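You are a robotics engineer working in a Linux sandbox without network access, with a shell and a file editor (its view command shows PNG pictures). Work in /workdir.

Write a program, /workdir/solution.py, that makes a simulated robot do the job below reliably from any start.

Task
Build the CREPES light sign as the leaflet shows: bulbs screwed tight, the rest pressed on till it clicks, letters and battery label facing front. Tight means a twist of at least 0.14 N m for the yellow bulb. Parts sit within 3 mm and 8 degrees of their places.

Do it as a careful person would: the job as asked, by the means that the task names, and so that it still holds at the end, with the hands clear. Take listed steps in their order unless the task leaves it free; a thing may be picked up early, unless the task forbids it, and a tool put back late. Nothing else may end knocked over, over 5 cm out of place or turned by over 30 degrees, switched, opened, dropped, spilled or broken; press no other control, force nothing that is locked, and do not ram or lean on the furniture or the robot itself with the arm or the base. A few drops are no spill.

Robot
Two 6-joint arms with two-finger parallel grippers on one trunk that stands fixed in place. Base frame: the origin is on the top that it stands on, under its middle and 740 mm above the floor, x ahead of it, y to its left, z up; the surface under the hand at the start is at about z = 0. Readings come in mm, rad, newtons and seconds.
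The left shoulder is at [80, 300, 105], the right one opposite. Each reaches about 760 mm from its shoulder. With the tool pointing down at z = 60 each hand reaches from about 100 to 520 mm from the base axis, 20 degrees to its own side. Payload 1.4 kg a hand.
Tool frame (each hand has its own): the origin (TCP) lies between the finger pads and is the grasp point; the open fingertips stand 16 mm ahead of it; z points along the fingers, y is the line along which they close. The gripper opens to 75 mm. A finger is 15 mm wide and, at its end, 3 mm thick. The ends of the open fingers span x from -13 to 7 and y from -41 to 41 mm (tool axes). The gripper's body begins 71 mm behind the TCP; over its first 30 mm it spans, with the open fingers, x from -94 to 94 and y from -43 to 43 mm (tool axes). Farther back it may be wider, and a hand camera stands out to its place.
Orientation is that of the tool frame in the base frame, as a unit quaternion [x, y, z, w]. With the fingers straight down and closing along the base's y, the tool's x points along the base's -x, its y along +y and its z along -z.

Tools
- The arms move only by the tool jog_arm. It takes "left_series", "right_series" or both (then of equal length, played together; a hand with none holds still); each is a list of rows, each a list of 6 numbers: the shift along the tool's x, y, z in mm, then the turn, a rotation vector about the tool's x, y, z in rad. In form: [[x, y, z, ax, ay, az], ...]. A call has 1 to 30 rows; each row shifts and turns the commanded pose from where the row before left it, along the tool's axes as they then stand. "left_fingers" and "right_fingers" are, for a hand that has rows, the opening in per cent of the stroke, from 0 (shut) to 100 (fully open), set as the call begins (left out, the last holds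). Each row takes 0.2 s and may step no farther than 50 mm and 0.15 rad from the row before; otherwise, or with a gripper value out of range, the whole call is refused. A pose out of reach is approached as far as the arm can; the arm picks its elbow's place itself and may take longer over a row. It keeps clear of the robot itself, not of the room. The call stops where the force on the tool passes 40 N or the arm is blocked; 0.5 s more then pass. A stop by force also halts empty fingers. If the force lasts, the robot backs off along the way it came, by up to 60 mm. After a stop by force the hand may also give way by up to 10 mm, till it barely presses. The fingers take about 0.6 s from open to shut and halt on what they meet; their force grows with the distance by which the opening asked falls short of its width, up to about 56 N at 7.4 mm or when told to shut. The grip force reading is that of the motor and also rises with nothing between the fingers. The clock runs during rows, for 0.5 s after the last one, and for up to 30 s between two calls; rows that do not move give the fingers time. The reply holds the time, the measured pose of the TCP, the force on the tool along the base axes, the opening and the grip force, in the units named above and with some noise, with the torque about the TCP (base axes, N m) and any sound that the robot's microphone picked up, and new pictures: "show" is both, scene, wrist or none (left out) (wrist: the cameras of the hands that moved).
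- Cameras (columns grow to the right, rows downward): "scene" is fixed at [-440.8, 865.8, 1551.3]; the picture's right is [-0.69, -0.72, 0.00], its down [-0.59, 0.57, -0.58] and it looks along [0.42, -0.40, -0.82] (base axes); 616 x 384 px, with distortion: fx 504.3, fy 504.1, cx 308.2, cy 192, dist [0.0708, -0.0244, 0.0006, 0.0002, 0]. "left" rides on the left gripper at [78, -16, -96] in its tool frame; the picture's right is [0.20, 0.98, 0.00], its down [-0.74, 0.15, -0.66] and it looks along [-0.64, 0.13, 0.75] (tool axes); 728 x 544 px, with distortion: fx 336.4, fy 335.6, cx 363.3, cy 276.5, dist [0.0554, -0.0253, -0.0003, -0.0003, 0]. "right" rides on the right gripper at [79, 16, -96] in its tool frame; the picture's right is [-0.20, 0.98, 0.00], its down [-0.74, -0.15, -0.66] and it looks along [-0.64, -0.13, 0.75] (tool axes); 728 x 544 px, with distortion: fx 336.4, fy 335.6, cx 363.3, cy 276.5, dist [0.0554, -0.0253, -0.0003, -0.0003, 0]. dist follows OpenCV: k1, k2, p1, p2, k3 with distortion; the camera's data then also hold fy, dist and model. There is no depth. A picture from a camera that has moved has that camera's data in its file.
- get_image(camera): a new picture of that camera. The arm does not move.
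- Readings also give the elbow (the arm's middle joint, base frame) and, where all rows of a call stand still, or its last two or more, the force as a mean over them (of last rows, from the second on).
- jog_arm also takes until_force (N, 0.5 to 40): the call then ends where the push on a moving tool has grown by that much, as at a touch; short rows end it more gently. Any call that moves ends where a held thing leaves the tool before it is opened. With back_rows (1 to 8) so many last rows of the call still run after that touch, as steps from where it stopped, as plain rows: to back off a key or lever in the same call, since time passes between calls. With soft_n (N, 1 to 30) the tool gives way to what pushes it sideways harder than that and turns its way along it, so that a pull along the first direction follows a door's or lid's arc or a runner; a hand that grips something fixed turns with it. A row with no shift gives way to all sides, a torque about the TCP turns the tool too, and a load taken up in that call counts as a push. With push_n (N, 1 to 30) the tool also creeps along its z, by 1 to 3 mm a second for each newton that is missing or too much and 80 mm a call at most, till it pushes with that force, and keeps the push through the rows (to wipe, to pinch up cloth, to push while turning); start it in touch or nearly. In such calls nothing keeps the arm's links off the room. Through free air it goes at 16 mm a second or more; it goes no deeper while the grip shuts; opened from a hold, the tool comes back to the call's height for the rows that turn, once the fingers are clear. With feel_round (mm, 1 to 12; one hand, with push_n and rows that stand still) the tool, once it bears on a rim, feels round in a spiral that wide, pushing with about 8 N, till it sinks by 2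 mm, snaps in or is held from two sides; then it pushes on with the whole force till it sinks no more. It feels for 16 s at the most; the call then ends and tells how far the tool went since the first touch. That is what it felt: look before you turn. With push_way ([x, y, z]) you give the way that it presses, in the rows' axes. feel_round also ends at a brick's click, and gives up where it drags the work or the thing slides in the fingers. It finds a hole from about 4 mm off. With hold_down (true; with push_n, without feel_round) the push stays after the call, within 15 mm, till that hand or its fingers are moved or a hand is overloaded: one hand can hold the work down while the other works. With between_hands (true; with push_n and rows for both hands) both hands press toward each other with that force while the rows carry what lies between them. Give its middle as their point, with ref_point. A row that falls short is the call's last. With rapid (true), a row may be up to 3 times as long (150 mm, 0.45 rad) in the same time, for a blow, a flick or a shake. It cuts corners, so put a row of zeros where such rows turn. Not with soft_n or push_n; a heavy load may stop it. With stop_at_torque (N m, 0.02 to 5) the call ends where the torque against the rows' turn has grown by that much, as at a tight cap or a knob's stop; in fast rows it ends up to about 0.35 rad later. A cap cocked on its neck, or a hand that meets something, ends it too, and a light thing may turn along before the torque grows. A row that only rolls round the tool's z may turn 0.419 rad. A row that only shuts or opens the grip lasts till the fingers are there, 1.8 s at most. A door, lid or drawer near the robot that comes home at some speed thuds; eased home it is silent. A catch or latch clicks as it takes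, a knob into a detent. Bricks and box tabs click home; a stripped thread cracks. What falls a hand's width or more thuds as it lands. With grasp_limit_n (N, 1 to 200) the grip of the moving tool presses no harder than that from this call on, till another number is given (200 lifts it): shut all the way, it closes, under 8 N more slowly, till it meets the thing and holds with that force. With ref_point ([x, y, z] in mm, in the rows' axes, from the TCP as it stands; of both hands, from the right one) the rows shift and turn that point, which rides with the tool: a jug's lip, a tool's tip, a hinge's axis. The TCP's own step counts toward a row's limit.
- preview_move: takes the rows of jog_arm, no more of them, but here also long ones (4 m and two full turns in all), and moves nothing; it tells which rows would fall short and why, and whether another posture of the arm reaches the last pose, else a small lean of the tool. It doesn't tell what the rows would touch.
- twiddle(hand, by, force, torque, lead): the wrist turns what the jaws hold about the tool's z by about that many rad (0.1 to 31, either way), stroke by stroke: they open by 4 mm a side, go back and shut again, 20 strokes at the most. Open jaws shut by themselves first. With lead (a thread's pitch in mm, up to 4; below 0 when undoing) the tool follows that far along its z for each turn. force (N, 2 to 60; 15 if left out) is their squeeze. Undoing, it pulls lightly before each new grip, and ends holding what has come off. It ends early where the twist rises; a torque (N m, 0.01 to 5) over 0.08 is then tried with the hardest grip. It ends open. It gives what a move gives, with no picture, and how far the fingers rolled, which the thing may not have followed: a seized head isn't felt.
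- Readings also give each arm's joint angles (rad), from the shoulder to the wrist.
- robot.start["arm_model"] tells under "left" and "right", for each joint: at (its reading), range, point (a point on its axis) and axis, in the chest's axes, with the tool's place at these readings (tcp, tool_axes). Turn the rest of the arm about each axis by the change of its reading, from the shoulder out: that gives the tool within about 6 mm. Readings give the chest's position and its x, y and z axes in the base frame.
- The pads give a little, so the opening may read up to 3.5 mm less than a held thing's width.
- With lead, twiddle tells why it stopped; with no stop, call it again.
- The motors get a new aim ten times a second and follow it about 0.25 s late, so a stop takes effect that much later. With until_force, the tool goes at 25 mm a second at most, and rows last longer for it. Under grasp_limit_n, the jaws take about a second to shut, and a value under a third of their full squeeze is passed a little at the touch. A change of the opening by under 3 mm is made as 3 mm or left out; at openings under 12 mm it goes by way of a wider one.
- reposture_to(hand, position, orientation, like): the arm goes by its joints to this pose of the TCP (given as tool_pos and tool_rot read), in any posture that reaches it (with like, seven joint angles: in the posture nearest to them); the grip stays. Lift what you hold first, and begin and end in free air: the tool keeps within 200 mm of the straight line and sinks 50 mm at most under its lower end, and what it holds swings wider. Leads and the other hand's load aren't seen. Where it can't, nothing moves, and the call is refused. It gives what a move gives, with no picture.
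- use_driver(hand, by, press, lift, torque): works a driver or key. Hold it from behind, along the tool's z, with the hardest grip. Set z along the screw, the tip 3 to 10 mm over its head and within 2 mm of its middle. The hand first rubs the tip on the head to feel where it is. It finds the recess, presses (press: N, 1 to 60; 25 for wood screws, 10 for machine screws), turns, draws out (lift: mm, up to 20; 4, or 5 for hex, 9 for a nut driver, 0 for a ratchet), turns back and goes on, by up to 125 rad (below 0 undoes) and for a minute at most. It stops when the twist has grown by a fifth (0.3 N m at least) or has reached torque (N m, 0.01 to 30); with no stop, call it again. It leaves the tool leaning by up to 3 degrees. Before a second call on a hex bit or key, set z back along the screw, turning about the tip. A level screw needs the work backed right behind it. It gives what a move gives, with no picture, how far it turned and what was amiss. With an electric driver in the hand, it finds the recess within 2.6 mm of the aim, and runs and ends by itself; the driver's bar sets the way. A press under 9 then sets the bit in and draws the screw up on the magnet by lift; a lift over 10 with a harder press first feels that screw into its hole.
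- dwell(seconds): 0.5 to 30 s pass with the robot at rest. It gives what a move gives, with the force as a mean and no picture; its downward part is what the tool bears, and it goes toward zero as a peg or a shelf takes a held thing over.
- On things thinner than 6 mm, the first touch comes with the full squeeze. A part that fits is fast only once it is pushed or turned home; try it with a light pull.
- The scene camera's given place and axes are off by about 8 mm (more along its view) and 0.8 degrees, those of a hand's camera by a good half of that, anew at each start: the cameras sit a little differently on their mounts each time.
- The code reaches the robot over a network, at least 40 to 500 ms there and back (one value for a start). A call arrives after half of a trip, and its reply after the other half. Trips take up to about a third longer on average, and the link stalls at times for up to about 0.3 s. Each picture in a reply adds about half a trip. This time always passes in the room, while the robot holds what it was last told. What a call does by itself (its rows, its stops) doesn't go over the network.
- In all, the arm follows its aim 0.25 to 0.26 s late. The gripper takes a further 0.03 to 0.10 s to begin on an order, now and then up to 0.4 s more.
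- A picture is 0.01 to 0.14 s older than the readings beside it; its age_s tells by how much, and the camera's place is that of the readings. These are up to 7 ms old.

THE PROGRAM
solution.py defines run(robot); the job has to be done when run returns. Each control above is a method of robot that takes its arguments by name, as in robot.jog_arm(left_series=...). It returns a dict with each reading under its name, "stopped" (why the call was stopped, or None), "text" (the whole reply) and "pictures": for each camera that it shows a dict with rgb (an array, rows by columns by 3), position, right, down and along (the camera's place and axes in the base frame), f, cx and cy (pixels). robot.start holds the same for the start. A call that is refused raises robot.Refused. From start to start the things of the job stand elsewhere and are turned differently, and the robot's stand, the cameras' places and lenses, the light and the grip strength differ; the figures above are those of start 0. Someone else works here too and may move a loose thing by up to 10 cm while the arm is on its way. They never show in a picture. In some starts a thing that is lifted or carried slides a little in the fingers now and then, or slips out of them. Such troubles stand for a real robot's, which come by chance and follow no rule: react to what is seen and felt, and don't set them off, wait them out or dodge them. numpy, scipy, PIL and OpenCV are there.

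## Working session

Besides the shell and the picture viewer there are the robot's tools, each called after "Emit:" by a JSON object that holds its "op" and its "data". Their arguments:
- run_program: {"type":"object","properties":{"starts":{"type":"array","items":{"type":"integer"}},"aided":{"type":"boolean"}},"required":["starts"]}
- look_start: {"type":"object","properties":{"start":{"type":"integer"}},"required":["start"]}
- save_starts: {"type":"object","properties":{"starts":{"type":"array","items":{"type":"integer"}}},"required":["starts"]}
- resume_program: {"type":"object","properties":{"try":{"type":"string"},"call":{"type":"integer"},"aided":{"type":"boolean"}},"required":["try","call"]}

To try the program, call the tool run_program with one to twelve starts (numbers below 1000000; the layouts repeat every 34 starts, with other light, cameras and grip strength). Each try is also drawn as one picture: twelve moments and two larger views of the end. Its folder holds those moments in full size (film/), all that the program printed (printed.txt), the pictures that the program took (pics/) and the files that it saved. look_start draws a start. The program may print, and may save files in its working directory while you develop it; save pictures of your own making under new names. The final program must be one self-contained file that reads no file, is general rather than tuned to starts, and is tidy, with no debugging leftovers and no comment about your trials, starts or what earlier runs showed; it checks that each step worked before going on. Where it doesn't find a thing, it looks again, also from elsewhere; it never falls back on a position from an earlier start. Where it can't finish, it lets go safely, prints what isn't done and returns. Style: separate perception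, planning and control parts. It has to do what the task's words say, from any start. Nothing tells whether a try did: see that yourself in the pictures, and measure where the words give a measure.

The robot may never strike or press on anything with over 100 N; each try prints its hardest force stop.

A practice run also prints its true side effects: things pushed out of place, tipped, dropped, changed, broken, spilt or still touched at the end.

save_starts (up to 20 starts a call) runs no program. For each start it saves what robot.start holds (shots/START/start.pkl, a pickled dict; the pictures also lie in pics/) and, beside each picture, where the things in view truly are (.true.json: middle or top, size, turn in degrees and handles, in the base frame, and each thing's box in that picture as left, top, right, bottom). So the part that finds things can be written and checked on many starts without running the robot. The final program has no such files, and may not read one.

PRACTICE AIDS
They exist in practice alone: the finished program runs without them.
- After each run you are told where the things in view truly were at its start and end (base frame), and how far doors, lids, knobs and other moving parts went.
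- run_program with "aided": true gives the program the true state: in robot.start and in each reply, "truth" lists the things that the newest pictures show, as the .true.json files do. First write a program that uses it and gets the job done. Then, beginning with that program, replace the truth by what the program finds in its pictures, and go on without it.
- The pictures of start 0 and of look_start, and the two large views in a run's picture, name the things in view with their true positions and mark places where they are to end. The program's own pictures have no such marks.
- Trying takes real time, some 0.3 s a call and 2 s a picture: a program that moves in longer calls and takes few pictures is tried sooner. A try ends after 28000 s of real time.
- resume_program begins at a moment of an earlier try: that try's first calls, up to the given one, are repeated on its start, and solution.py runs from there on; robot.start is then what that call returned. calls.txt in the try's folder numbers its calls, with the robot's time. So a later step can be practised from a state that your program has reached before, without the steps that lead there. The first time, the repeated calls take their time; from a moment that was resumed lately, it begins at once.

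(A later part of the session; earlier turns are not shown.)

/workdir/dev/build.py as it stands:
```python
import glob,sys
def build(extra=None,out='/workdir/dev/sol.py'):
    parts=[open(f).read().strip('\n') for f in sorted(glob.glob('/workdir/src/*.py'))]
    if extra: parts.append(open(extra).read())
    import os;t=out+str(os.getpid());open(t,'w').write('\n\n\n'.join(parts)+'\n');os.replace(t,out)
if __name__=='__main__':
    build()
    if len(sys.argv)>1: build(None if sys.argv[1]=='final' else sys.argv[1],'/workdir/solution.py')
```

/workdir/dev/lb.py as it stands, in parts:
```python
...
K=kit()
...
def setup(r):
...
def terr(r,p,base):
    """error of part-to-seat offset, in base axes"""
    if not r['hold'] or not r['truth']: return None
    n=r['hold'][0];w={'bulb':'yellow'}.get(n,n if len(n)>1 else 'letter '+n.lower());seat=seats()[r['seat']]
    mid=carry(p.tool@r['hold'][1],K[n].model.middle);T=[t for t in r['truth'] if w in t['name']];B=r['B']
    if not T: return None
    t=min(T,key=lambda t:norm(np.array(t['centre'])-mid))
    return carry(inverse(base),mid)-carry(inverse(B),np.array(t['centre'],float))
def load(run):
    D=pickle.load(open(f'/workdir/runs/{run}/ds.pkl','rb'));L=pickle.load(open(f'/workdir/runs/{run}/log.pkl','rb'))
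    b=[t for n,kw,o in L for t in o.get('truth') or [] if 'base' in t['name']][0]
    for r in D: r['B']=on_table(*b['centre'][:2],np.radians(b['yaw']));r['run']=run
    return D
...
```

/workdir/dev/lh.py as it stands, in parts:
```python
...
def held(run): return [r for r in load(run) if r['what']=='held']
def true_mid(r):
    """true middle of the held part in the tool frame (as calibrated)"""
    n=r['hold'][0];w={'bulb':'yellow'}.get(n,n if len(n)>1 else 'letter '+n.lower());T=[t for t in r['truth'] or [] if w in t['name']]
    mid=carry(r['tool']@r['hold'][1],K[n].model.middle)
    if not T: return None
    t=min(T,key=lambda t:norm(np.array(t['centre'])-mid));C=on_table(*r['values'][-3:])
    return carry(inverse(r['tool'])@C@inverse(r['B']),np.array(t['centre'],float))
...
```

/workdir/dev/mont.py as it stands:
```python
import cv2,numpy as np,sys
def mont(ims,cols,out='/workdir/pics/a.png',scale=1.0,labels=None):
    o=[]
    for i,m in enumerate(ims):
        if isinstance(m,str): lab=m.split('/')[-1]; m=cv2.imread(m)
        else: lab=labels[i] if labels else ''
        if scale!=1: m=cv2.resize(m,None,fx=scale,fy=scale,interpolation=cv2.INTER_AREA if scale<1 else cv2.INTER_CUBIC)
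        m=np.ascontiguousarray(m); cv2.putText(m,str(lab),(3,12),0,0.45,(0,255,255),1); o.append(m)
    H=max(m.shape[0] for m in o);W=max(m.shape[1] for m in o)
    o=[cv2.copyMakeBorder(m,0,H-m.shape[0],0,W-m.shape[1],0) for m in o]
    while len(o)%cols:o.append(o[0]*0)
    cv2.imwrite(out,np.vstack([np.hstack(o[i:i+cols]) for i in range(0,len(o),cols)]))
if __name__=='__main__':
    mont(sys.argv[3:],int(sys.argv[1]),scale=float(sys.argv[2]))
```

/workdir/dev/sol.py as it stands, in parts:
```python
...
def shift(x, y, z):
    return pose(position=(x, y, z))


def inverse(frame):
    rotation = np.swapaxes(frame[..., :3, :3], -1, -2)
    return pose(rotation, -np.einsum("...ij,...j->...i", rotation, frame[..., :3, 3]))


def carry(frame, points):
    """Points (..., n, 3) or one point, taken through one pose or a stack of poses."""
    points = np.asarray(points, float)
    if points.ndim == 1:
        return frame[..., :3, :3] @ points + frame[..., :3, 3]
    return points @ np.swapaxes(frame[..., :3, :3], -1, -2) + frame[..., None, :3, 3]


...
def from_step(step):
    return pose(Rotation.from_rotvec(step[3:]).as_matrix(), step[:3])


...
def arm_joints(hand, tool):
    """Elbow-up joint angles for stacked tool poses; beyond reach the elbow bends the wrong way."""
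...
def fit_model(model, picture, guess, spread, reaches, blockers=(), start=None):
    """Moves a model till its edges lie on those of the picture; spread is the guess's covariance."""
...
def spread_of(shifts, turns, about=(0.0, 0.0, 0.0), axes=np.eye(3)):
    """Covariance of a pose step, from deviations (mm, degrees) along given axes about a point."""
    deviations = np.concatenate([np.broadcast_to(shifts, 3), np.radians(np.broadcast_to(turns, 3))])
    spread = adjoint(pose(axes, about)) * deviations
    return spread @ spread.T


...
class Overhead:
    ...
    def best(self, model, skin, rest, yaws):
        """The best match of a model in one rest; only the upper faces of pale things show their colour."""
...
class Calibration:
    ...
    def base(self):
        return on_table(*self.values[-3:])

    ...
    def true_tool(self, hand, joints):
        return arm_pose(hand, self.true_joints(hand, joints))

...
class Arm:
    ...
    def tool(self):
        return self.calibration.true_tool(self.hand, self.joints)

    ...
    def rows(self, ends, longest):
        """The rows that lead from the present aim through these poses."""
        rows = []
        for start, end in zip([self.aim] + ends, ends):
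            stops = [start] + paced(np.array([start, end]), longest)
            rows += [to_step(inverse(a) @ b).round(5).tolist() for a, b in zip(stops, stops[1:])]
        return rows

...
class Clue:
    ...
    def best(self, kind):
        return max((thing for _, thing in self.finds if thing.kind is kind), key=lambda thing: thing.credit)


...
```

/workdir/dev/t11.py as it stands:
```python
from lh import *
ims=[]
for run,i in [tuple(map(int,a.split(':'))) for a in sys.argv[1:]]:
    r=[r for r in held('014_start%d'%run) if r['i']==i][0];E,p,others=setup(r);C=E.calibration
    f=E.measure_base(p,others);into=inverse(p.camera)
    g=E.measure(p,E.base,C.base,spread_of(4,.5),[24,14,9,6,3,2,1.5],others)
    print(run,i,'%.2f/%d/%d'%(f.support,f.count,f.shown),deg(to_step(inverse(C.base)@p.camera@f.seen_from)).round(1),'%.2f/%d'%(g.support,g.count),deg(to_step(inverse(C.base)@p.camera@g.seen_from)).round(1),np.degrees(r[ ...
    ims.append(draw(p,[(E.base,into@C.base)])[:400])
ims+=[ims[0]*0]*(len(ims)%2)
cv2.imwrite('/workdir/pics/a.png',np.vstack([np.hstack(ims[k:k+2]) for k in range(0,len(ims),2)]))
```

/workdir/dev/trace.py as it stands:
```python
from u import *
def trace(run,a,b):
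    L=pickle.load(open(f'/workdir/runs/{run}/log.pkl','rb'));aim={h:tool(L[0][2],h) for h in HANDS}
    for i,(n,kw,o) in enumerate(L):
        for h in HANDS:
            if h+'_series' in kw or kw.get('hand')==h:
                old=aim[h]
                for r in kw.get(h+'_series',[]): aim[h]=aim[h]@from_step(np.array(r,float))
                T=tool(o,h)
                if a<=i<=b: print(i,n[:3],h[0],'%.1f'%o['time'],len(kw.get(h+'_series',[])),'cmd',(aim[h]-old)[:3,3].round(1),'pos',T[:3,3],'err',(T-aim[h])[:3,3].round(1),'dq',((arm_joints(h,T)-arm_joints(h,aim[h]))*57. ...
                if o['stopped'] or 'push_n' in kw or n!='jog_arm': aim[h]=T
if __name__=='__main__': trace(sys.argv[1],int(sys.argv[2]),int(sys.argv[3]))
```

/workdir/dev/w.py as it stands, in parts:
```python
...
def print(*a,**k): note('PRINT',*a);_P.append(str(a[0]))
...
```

View /workdir/pics/a.png

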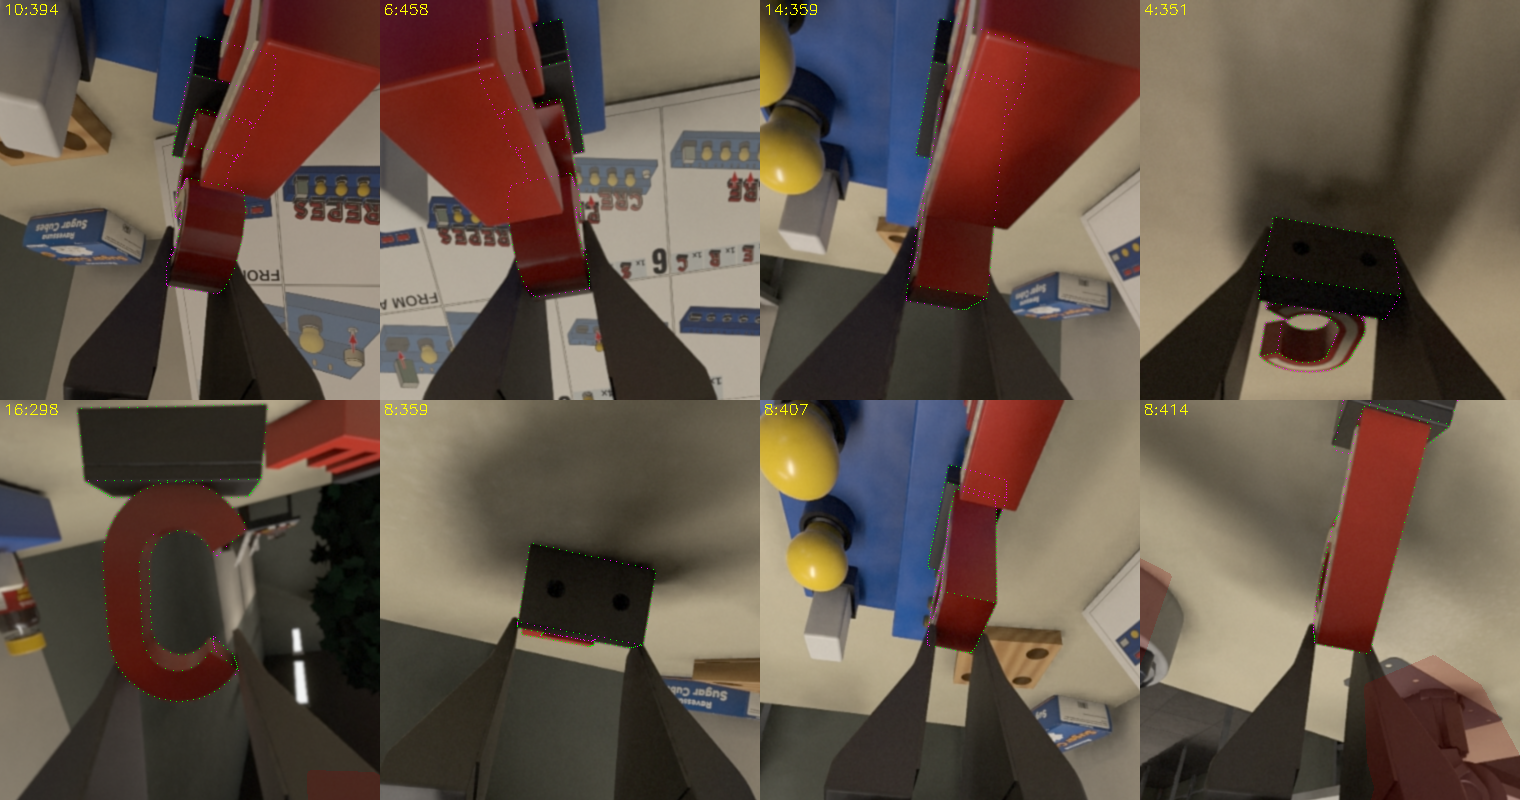

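```bash
cd /workdir/dev; sed -i "s/;seat=seats()\[r\['seat'\]\]$//" lb.py; python3 t11.py 10:355 16:336 16:352 16:370 && echo done
```

```text
10 355 0.21/51/160 [-0.2  0.3 -0.7  0.   0.  -0. ] 0.17/33 [ 1.8 -2.3  1.   0.1 -0.  -0.2] [45. 43. 28. 76. 91.  1.] [8.99 0.12 8.25] [1.63 1.88 1.62]
16 336 0.00/0/57 [ 0.1 -0.  -0.1 -0.  -0.  -0. ] 0.02/1 [-0.2 -0.3 -0.1 -0.   0.   0. ] [23. 31. 58. 55. 96.  6.] [ 4.32 14.22 28.92] [1.78 2.07 1.72]
16 352 0.05/21/236 [ 0.2  0.1  0.1  0.   0.  -0. ] 0.07/29 [ 1.5 -0.5  1.7 -0.   0.1 -0. ] [22. 49. 25. 81. 94.  7.] [ -3.97  -8.96 -47.02] [1.67 1.99 1.66]
16 370 0.85/143/195 [ 1.9  7.   7.2  0.7 -0.4  0.1] 0.87/145 [ 1.9  6.6  7.6  0.7 -0.5 -0.1] [23. 31. 58. 56. 96.  6.] [-0.28  2.08  7.17] [1.79 2.06 1.71]
done
```

View /workdir/pics/a.png

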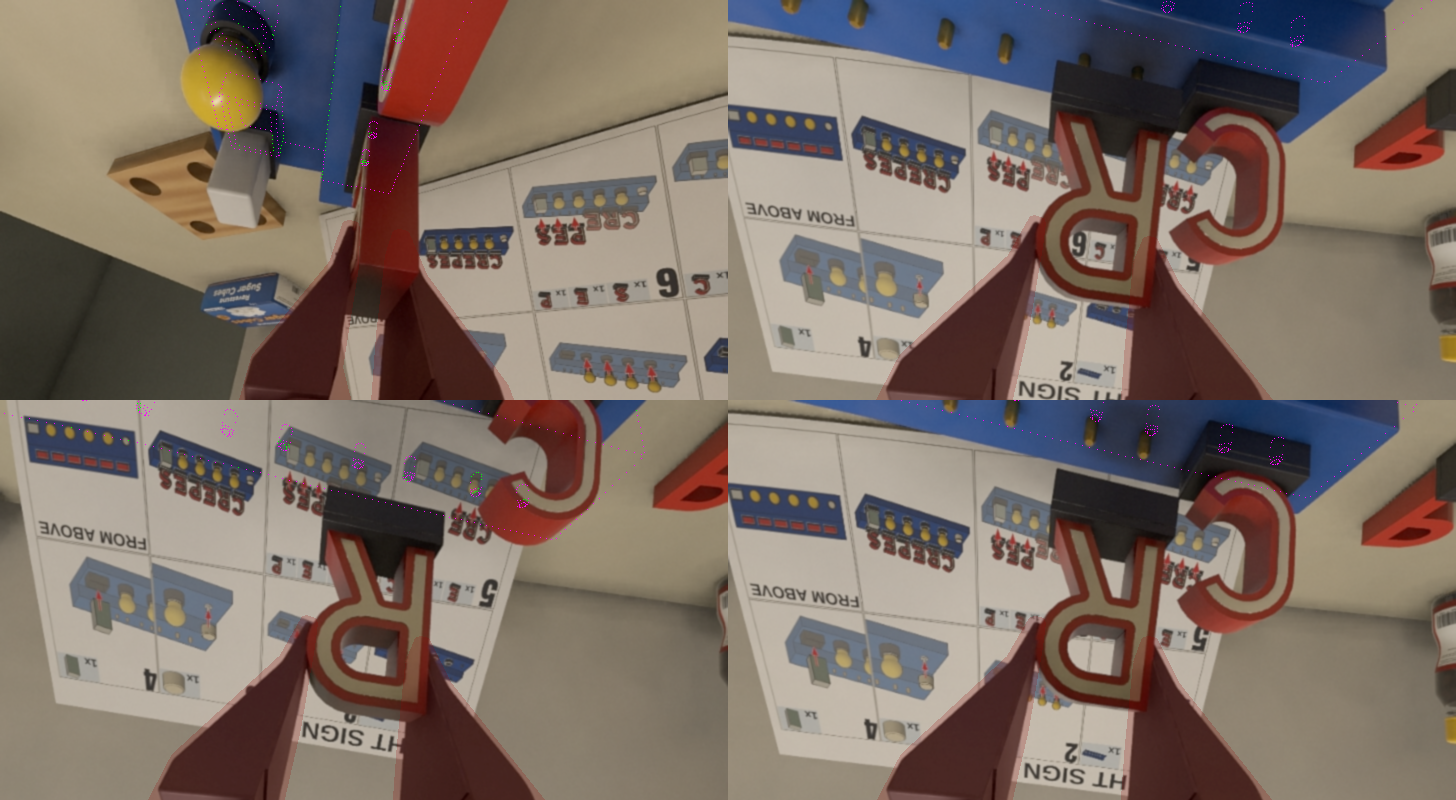

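```bash
cd /workdir/dev; python3 trace.py 014_start16 335 337 | cut -c1-220; python3 trace.py 014_start16 351 354 | cut -c1-220; python3 trace.py 014_start16 369 372 | cut -c1-220; python3 trace.py 014_start10 354 356 | cut -c1-220; python3 - <<'E'
from u import *
for run,cs in (('014_start16',(336,352,370)),('014_start10',(355,))):
    L=pickle.load(open(f'/workdir/runs/{run}/log.pkl','rb'))
    for i in cs:
        n,kw,o=L[i];p=o['pictures']['left'];print(run,i,{k:v for k,v in p.items() if k in('age_s','position')},o['stopped'],[k for k in o if not k.startswith(('left_','right_'))],o['time']-L[i-1][2]['time'],len(kw['left_series']));print(np.array(kw['left_series'])[-5:].round(2).tolist())
    print(np.percentile([p['age_s'] for n,kw,o in L for p in o['pictures'].values() if 'age_s' in p],[0,50,90,100]))
E
```

```text
335 jog l 960.2 1 cmd [0. 0. 0.] pos [326.  152.4  77.1] err [3.8 1.5 0.2] dq [-0.4  0.4 -0.6 -0.1  0.2  0. ] F [-0.7, 0.5, -0.7] {'grasp_limit_n': 45.0, 'left_fingers': 0.0}
336 jog l 965.6 23 cmd [202.9 -42.6  96.1] pos [529.6 110.4 175.6] err [4.5 2.1 2.6] dq [-0.5 -0.4  0.5 -1.3 -0.3 -0.3] F [-2.7, 2.1, -2.0] {}
337 jog l 970.4 17 cmd [-266.6  291.9  197.8] pos [257.1 399.6 366.2] err [-1.4 -0.6 -4.6] dq [ 0.1 -0.4  1.2  0.   0.3  0.8] F [-0.1, -0.6, -0.8] {}
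351 jog l 1009.4 1 cmd [0. 0. 0.] pos [486.9 395.5  59.8] err [2.1 1.8 2.1] dq [-0.1  0.3 -0.9  0.4  0.2  0.2] F [-1.5, -1.3, 0.5] {'grasp_limit_n': 45.0, 'left_fingers': 0.0}
352 jog l 1015.6 26 cmd [  41.  -283.2  114.7] pos [525.3 114.5 167.5] err [-0.6  4.  -5. ] dq [-0.3  2.2 -3.4  2.7  0.3  0.1] F [2.8, -1.2, 0.0] {}
353 jog l 1020.4 17 cmd [-267.7  293.3  190.6] pos [258.4 403.3 360.3] err [ 0.2 -0.5 -2.7] dq [-0.1 -0.1  0.7 -0.1 -0.2  0.2] F [-0.1, 0.3, -2.6] {}
354 jog r 1024.7 18 cmd [ 91.4 128.1 -73.9] pos [ 374.2 -250.4  308.7] err [ 0.1  0.6 -0. ] dq [-0.5  0.  -0.3  0.1 -1.3 -0.5] F [-1.3, -1.0, -1.6] {'right_fingers': 100.0}
369 jog l 1062.5 1 cmd [0. 0. 0.] pos [474.6 318.6  61.5] err [3.4 2.4 0.1] dq [-0.3  0.6 -0.7 -0.1 -0.2 -0.1] F [-1.8, -0.5, 0.3] {'grasp_limit_n': 45.0, 'left_fingers': 0.0}
370 jog l 1068.0 23 cmd [  52.5 -205.8  112. ] pos [524.7 113.5 171. ] err [ 1.   3.1 -2.4] dq [-0.3  0.1  0.3 -0.1 -0.  -0.5] F [-2.5, 0.5, -1.8] {}
371 jog l 1070.1 4 cmd [  5.5  -1.5 -23.8] pos [530.6 112.5 147.8] err [ 1.4  3.6 -1.8] dq [-0.4  0.4 -0.3  0.4 -0.  -0.5] F [2.0, 0.1, 0.8] {}
372 jog l 1071.7 4 cmd [-0.3 -0.2 -5.9] pos [530.1 112.8 141.7] err [ 1.2  4.1 -2. ] dq [-0.4  0.4 -0.3  0.5  0.1 -0.2] F [2.8, -1.5, 1.4] {}
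354 jog l 1032.7 1 cmd [0. 0. 0.] pos [409.8 194.3  82.5] err [-5.4 -1.7 -3.1] dq [ 0.6 -0.3  0.9  0.2  0.3  0.6] F [2.3, -0.5, -0.6] {'grasp_limit_n': 45.0, 'left_fingers': 0.0}
355 jog l 1036.5 13 cmd [   7.  -251.6  121.9] pos [417.6 -57.6 203.4] err [-4.6 -2.  -4. ] dq [ 0.5 -7.  14.8 -7.9  0.3  0.8] F [-1.7, 1.3, -1.7] {}
356 jog l 1041.3 15 cmd [-159.7  464.2  164.4] pos [257.2 406.3 368.4] err [-5.3 -2.3 -3.4] dq [-0.1 -0.8  0.9  0.7 -0.1 -0.8] F [-0.5, -0.7, 0.7] {}
014_start16 336 {'position': array([408.7, 124.1, 206. ]), 'age_s': 0.046} None ['stopped', 'text', 'time', "left joints allow a turn about the tool's z of", 'chest position', 'chest axes', 'truth', 'pictures'] 5.399999999999977 23
[[-16.58, 14.73, 10.49, -0.11, -0.06, -0.03], [-16.53, 12.31, 10.36, -0.11, -0.07, -0.03], [3.53, 8.04, 3.38, -0.07, -0.05, -0.03], [16.82, 2.17, -2.83, -0.0, 0.0, 0.0], [0.0, 0.0, 0.0, 0.0, 0.0, 0.0]]
014_start16 352 {'position': array([412. , 125.7, 220.8]), 'age_s': 0.026} None ['stopped', 'text', 'time', "left joints allow a turn about the tool's z of", 'chest position', 'chest axes', 'truth', 'pictures'] 6.2000000000000455 26
[[1.25, -2.79, 42.52, -0.01, 0.05, 0.0], [2.96, -2.57, 42.45, -0.01, 0.05, 0.0], [4.63, -2.36, 42.31, -0.01, 0.05, 0.0], [2.02, -0.92, 16.91, -0.0, 0.02, 0.0], [-0.0, 0.0, -0.0, 0.0, 0.0, 0.0]]
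014_start16 370 {'position': array([404.7, 126.6, 204.7]), 'age_s': 0.042} None ['stopped', 'text', 'time', "left joints allow a turn about the tool's z of", 'chest position', 'chest axes', 'truth', 'pictures'] 5.5 23
[[-0.15, 7.32, 16.78, -0.09, 0.01, -0.1], [1.89, 1.08, 31.13, -0.04, 0.0, -0.04], [12.69, -3.22, 41.05, -0.0, 0.0, 0.0], [7.82, -0.86, 15.38, -0.0, 0.0, 0.0], [0.0, 0.0, 0.0, 0.0, 0.0, 0.0]]
[0.02 0.04 0.05 0.09]
014_start10 355 {'position': array([321.9,  14. , 243.5]), 'age_s': 0.039} None ['stopped', 'text', 'time', "left joints allow a turn about the tool's z of", 'chest position', 'chest axes', 'truth', 'pictures'] 3.7999999999999545 13
[[-15.07, -32.84, -3.58, 0.05, -0.01, 0.09], [-12.57, -33.98, -2.37, 0.05, -0.01, 0.09], [-9.63, -34.98, -1.11, 0.05, -0.01, 0.09], [-3.36, -14.14, 0.14, 0.02, -0.01, 0.04], [0.0, 0.0, -0.0, 0.0, 0.0, 0.0]]
[0.02 0.04 0.05 0.1 ]
```

```bash
cd /workdir/dev; cat > t12.py <<'E'
from lh import *
for run,i in [tuple(map(int,a.split(':'))) for a in sys.argv[1:]]:
    r=[r for r in held('014_start%d'%run) if r['i']==i][0];E,p,others=setup(r);C=E.calibration;k=K[r['hold'][0]];h=r['hand']
    L=pickle.load(open(f'/workdir/runs/014_start{run}/log.pkl','rb'));rows=np.array(L[i][1][h+'_series']);T=tool(L[i][2],h);out=[]
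    for row in rows[::-1][:7]:
        q=arm_joints(h,T);t=C.true_tool(h,q);out.append((carry(t@r['hold'][1],k.model.middle).round(),np.degrees(q).round()));T=T@inverse(from_step(row))
    print(run,i,'true',carry(r['tool'],true_mid(r)).round(),[(t['yaw'],t['tilt']) for t in r['truth'] if 'letter '+k.name.lower() in t['name']])
    for o in out: print('   ',*o)
E
python3 t12.py 16:336 16:352 16:370 10:355
```

```text
16 336 true [532.  83. 133.] [(-100.0, 2)]
    [545.  76. 162.] [23. 31. 58. 55. 96.  6.]
    [545.  76. 162.] [23. 31. 58. 55. 96.  6.]
    [558.  69. 169.] [23. 37. 47. 60. 96.  6.]
    [555.  61. 172.] [23. 44. 33. 70. 92.  5.]
    [530.  57. 172.] [22. 43. 33. 74. 85.  2.]
    [503.  54. 174.] [22. 42. 33. 79. 78. -1.]
    [476.  51. 179.] [21. 41. 33. 83. 71. -3.]
16 352 true [547.  76. 199.] [(-99.0, 8)]
    [539.  81. 152.] [22. 49. 25. 81. 94.  7.]
    [539.  81. 152.] [22. 49. 25. 81. 94.  7.]
    [534.  84. 169.] [22. 47. 24. 82. 94.  7.]
    [520.  91. 209.] [22. 43. 23. 85. 94.  7.]
    [502. 100. 248.] [22. 39. 21. 88. 94.  7.]
    [481. 110. 285.] [22. 35. 19. 91. 94.  7.]
    [457. 122. 319.] [22. 31. 15. 96. 94.  7.]
16 370 true [539.  80. 151.] [(-100.0, 2)]
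    [541.  80. 158.] [23. 31. 58. 56. 96.  6.]
    [541.  80. 158.] [23. 31. 58. 56. 96.  6.]
    [538.  81. 175.] [23. 32. 53. 61. 96.  6.]
    [526.  87. 216.] [23. 34. 40. 72. 96.  6.]
    [510.  92. 242.] [23. 34. 32. 79. 94.  3.]
    [497.  90. 256.] [23. 32. 32. 80. 88. -3.]
    [484.  88. 269.] [22. 30. 32. 82. 83. -9.]
10 355 true [397. -35. 150.] [(-43.0, 0), (-43.0, 3)]
    [404. -41. 158.] [45. 43. 28. 76. 91.  1.]
    [404. -41. 158.] [45. 43. 28. 76. 91.  1.]
    [410. -29. 157.] [44. 41. 32. 75. 91.  1.]
    [423.   3. 151.] [40. 36. 42. 70. 92.  4.]
    [430.  37. 143.] [36. 31. 53. 66. 93.  6.]
    [432.  70. 132.] [32. 26. 63. 62. 93.  8.]
    [428. 103. 120.] [29. 21. 73. 57. 94. 10.]
```

```bash
cd /workdir/dev; cat > t13.py <<'E'
from lh import *
import types
out=[]
for run in (2,4,6,7,8,10,11,14,15,16):
    L=pickle.load(open(f'/workdir/runs/014_start{run}/log.pkl','rb'))
    for r in held('014_start%d'%run):
        h=r['hand'];rows=np.array(L[r['i']][1][h+'_series']);T=tool(L[r['i']][2],h);Q=[];t=true_mid(r)
        if t is None: continue
        for row in rows[::-1][:5]: Q.append(arm_joints(h,T));T=T@inverse(from_step(row))
        Q.append(arm_joints(h,T));v=np.degrees(np.abs(np.diff(Q,axis=0)))
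        e=r['tool'][:3,:3]@(t-carry(r['result'][0],K[r['hold'][0]].model.middle))
        out.append((run,r['i'],r['hold'][0],len(rows),v[:3,1:4].max(),norm(e),e,np.degrees(Q[0]),v[1:3,1:4].ravel(),r['pic']['age_s']))
V=np.array([o[4] for o in out]);E_=np.array([o[5] for o in out])
for a,b in ((0,1),(1,2),(2,4),(4,6),(6,9),(9,30)):
    k=(V>=a)&(V<b)
    if k.any(): print(a,b,k.sum(),np.percentile(E_[k],[50,90,100]).round(1))
for o in sorted(out,key=lambda o:-o[5])[:22]: print(*o[:4],o[6].round(),o[7].round(),o[8].round(),o[9])
E
python3 t13.py
```

```text
0 1 205 [ 1.7  2.9 26.5]
1 2 143 [1.8 3.1 9.9]
2 4 50 [ 1.9  4.8 11.9]
4 6 44 [ 3.2  5.2 48.5]
6 9 46 [ 3.6  6.9 29.7]
9 30 110 [ 2.7  7.1 34. ]
16 352 R 26 [ 8. -6. 47.] [22. 49. 25. 81. 94.  7.] [2. 1. 1. 4. 2. 3.] 0.026
8 414 P 13 [ 24.  15. -18.] [ 74.  22.  83.  67.  70. -77.] [ 1.  4.  3.  2. 12.  8.] 0.04
16 336 R 23 [-13.   7. -28.] [23. 31. 58. 55. 96.  6.] [ 6. 11.  5.  7. 14.  9.] 0.046
8 359 E 28 [ -2.   5. -29.] [73. 31. 92.  9. 98.  8.] [2. 0. 3. 6. 1. 7.] 0.023
8 407 P 15 [  1.  -7. -29.] [ 37.  33.  45.  86.  74. -51.] [ 1.  5.  0.  3. 11.  1.] 0.027
8 413 P 1 [ -2.   0. -26.] [ 37.  32.  48.  81.  72. -51.] [] 0.03
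16 409 P 22 [ -6.  14. -11.] [ 52.  10. 114.  68. 113.  97.] [0. 3. 2. 0. 8. 4.] 0.025
10 355 E 13 [-7.  5. -9.] [45. 43. 28. 76. 91.  1.] [ 2.  4.  2.  5. 10.  4.] 0.039
15 300 R 27 [-7.  3. -9.] [ -3.  26. 109.  66. 148. -65.] [1. 0. 0. 3. 1. 1.] 0.037
11 41 bulb 5 [-3. -6. -8.] [ 52.  51.  44.  54.  65. -30.] [0. 1. 1. 0. 1. 1.] 0.07
10 362 E 1 [-7. -5.  2.] [-28. -19.  68.  84.  90.   0.] [] 0.022
15 372 E 27 [-8.  3.  1.] [ 11.   8. 125. -11. 141.  27.] [2. 3. 4. 1. 3. 7.] 0.032
14 429 S 15 [ 2.  3. -8.] [ 50.  21. 107.  46.  44. 101.] [3. 1. 3. 7. 3. 8.] 0.1
8 315 C 22 [-3. -6. -3.] [ 59.   9. 125.  -7.  36. -31.] [ 4.  1.  4.  9.  1. 10.] 0.021
8 399 P 22 [-8. -0. -1.] [-27.  11. 126. -20.  51. -19.] [ 2.  2.  4.  4.  6. 10.] 0.029
15 246 battery 24 [-7. -3.  1.] [  9.   9. 120.  58. 129. -77.] [ 1.  3.  4.  3.  7. 10.] 0.05
8 458 E 29 [-1.  5. -5.] [ 57.   4. 128.  -3.  33. -35.] [ 1.  3.  4.  2.  8. 10.] 0.053
8 368 E 16 [-2. -6. -3.] [ 59.   8. 125.  -7.  35. -30.] [ 4.  2.  3. 10.  5.  8.] 0.054
8 497 S 18 [-2.  5. -5.] [ 57.   4. 129.  -5.  33. -34.] [ 0.  4.  4.  0. 10. 10.] 0.032
15 277 C 15 [ 2.  4. -6.] [ 57.  53.  58.   7.  45. -20.] [2. 0. 2. 6. 0. 5.] 0.042
16 370 R 23 [-3.  1. -6.] [23. 31. 58. 56. 96.  6.] [ 1.  5.  5.  2. 14. 12.] 0.042
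14 301 R 25 [-5. -5.  1.] [-30.  13. 125. -21.  51. -16.] [ 2.  2.  4.  4.  6. 10.] 0.11
```

```bash
cd /workdir/dev; cat > t14.py <<'E'
from lh import *
for run,i in [tuple(map(int,a.split(':'))) for a in sys.argv[1:]]:
    r=[r for r in held('014_start%d'%run) if r['i']==i][0];E,p,others=setup(r);C=E.calibration;h=r['hand'];e=terr(r,p,C.base);best=None
    for dq in np.random.default_rng(0).normal(size=(40,6))*[2,2,2,.02,.02,.02]:
        cam=shift(*(-C.base[:3,:3]@e))@p.camera@from_step(dq)
        f=fit_model(E.base,p,inverse(cam)@C.base,spread_of(6,3,carry(inverse(C.base),cam[:3,3])),[24,14,9,6,3,2,1.5],[(m,inverse(cam)@T) for m,T in others[:-1]]+[(others[-1][0],inverse(p.camera)@others[-1][1])])
        if best is None or f.support*f.count>best.support*best.count: best=f
    t=C.base@inverse(best.seen_from)@inverse(r['mount'])
    print(run,i,'%.2f/%d'%(best.support,best.count),np.degrees(arm_joints(h,t)-arm_joints(h,p.tool)).round(1),(t-p.tool)[:3,3].round())
E
python3 t14.py 16:336 16:370 10:355 16:372; cd ..; sed -n '/^33[0-9]/p;/^35[0-3]/p' runs/014_start16/calls.txt | cut -c1-200 | head -20; awk '$1>=407 && $1<=412' runs/014_start16/notes.txt | cut -c1-150;  awk '$1>=39 && $1<=44' runs/014_start11/notes.txt | cut -c1-150
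```

```text
16 336 0.89/171 [ 0.1 -1.2  6.6 -1.8  0.4  0.1] [-11.   6. -27.]
16 370 0.91/147 [ 0.3 -0.3  1.7 -0.4  0.6  0.2] [-4.  1. -7.]
10 355 0.79/156 [ 0.4 -4.3 10.4 -4.9  0.7  0.5] [ -7.   4. -12.]
16 372 0.86/153 [ 0.4  1.6 -2.4  0.7  1.   0.6] [ 5. -4. -0.]
330 944.5 s jog_arm
331 945.6 s jog_arm
332 951.8 s jog_arm
333 956.8 s jog_arm
334 958.7 s jog_arm
335 960.2 s jog_arm
336 965.6 s jog_arm
337 970.4 s jog_arm
338 976.5 s jog_arm
339 979.1 s jog_arm
350 1007.9 s jog_arm
351 1009.4 s jog_arm
352 1015.6 s jog_arm
353 1020.4 s jog_arm
408 1174s   took 49.60 [ 0.3  0.   0.3  0.   0.2 -0. ] F [0.4, -0.2, 0.0]
409 1179s   held SLID [10.   0.1  4.4 -0.   0.  -0.6] gap 49.60 0.41/81 0.79/186 0.79/186 0.45/106 0.79/186 0.79/186 0.79/186
412 1183s   put
412 1183s PLAN letter 4 (P) [282.  96.  13.] l/65>[180. -80.   0.]u r/42>[520. -42.  62.]u cpu 2.9
39 163s   held  [-1.5 -0.3  1.1  0.3  0.  -0.2] gap 38.20 0.73/101
39 163s   seat [-2.1  7.5 56.1  2.1  1.1 -0. ] 0.87/240 moved [-0.3 -2.   0.2] TRUE [367.0, 184.0, 129.0] yaw -6.0 tilt 3
41 167s   held  [-1.5 -0.3 -0.1  0.2 -0.1 -0.2] gap 37.60 0.57/70 0.63/81 0.65/84 0.62/80 0.60/78 0.61/79 0.64/82
41 167s   seat [ 3.8 -3.   6.8 -0.8 -0.6 -0. ] 0.82/208 moved [-2.   0.3  3.3] TRUE [358.0, 179.0, 81.0] yaw -15.0 tilt 10
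42 170s   held  [-1.5 -0.3 -0.   0.2 -0.2 -0.1] gap 37.60 0.59/72 0.61/80 0.62/80 0.62/80 0.63/81 0.65/84 0.62/81
42 170s   seat [ 3.1  0.2  8.2 -0.3 -0.9 -0. ] 0.85/217 moved [-2.  -0.6  1.4] TRUE [361.0, 180.0, 83.0] yaw -15.0 tilt 10
43 172s   held  [-1.4 -0.2 -0.   0.1 -0.1 -0.1] gap 37.60 0.59/73 0.63/83 0.65/86 0.65/86 0.65/87 0.67/85 0.63/81
43 172s   seat [ 0.7 -0.2 11.4 -0.1 -0.3 -0. ] 0.84/227 moved [-1.  -0.2  0.8] TRUE [361.0, 182.0, 86.0] yaw -15.0 tilt 9
44 174s   sink [-4.   2.4  1.2  0.5  0.9  0.2] [1.1, 2.6, 0.4]
```

```bash
cd /workdir; wc -l src/*.py; ls runs | tail -40
```

```text
    13 src/00_head.py
   162 src/10_geometry.py
   192 src/20_solids.py
   117 src/30_parts.py
   235 src/40_vision.py
    74 src/42_search.py
   110 src/45_calibration.py
   167 src/55_grips.py
   145 src/60_space.py
   120 src/65_transfers.py
   126 src/66_strokes.py
    55 src/67_views.py
   194 src/70_rig.py
   305 src/75_eyes.py
   127 src/78_room.py
   233 src/80_moves.py
   205 src/81_scout.py
    97 src/82_fitting.py
    75 src/85_screwing.py
    91 src/86_plans.py
   169 src/90_job.py
  3012 total
008_start19
008_start2
008_start22
008_start28
008_start3
008_start5
009_start0
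009_start1
009_start13
009_start22
009_start3
009_start5
010_start0
011_start22
012_start0
012_start1
012_start13
012_start22
012_start3
012_start5
013_start0
013_start13
013_start22
013_start3
013_start5
013_start9
014_start1
014_start10
014_start11
014_start12
014_start14
014_start15
014_start16
014_start2
014_start4
014_start6
014_start7
014_start8
sol013.py
sol014.py
```

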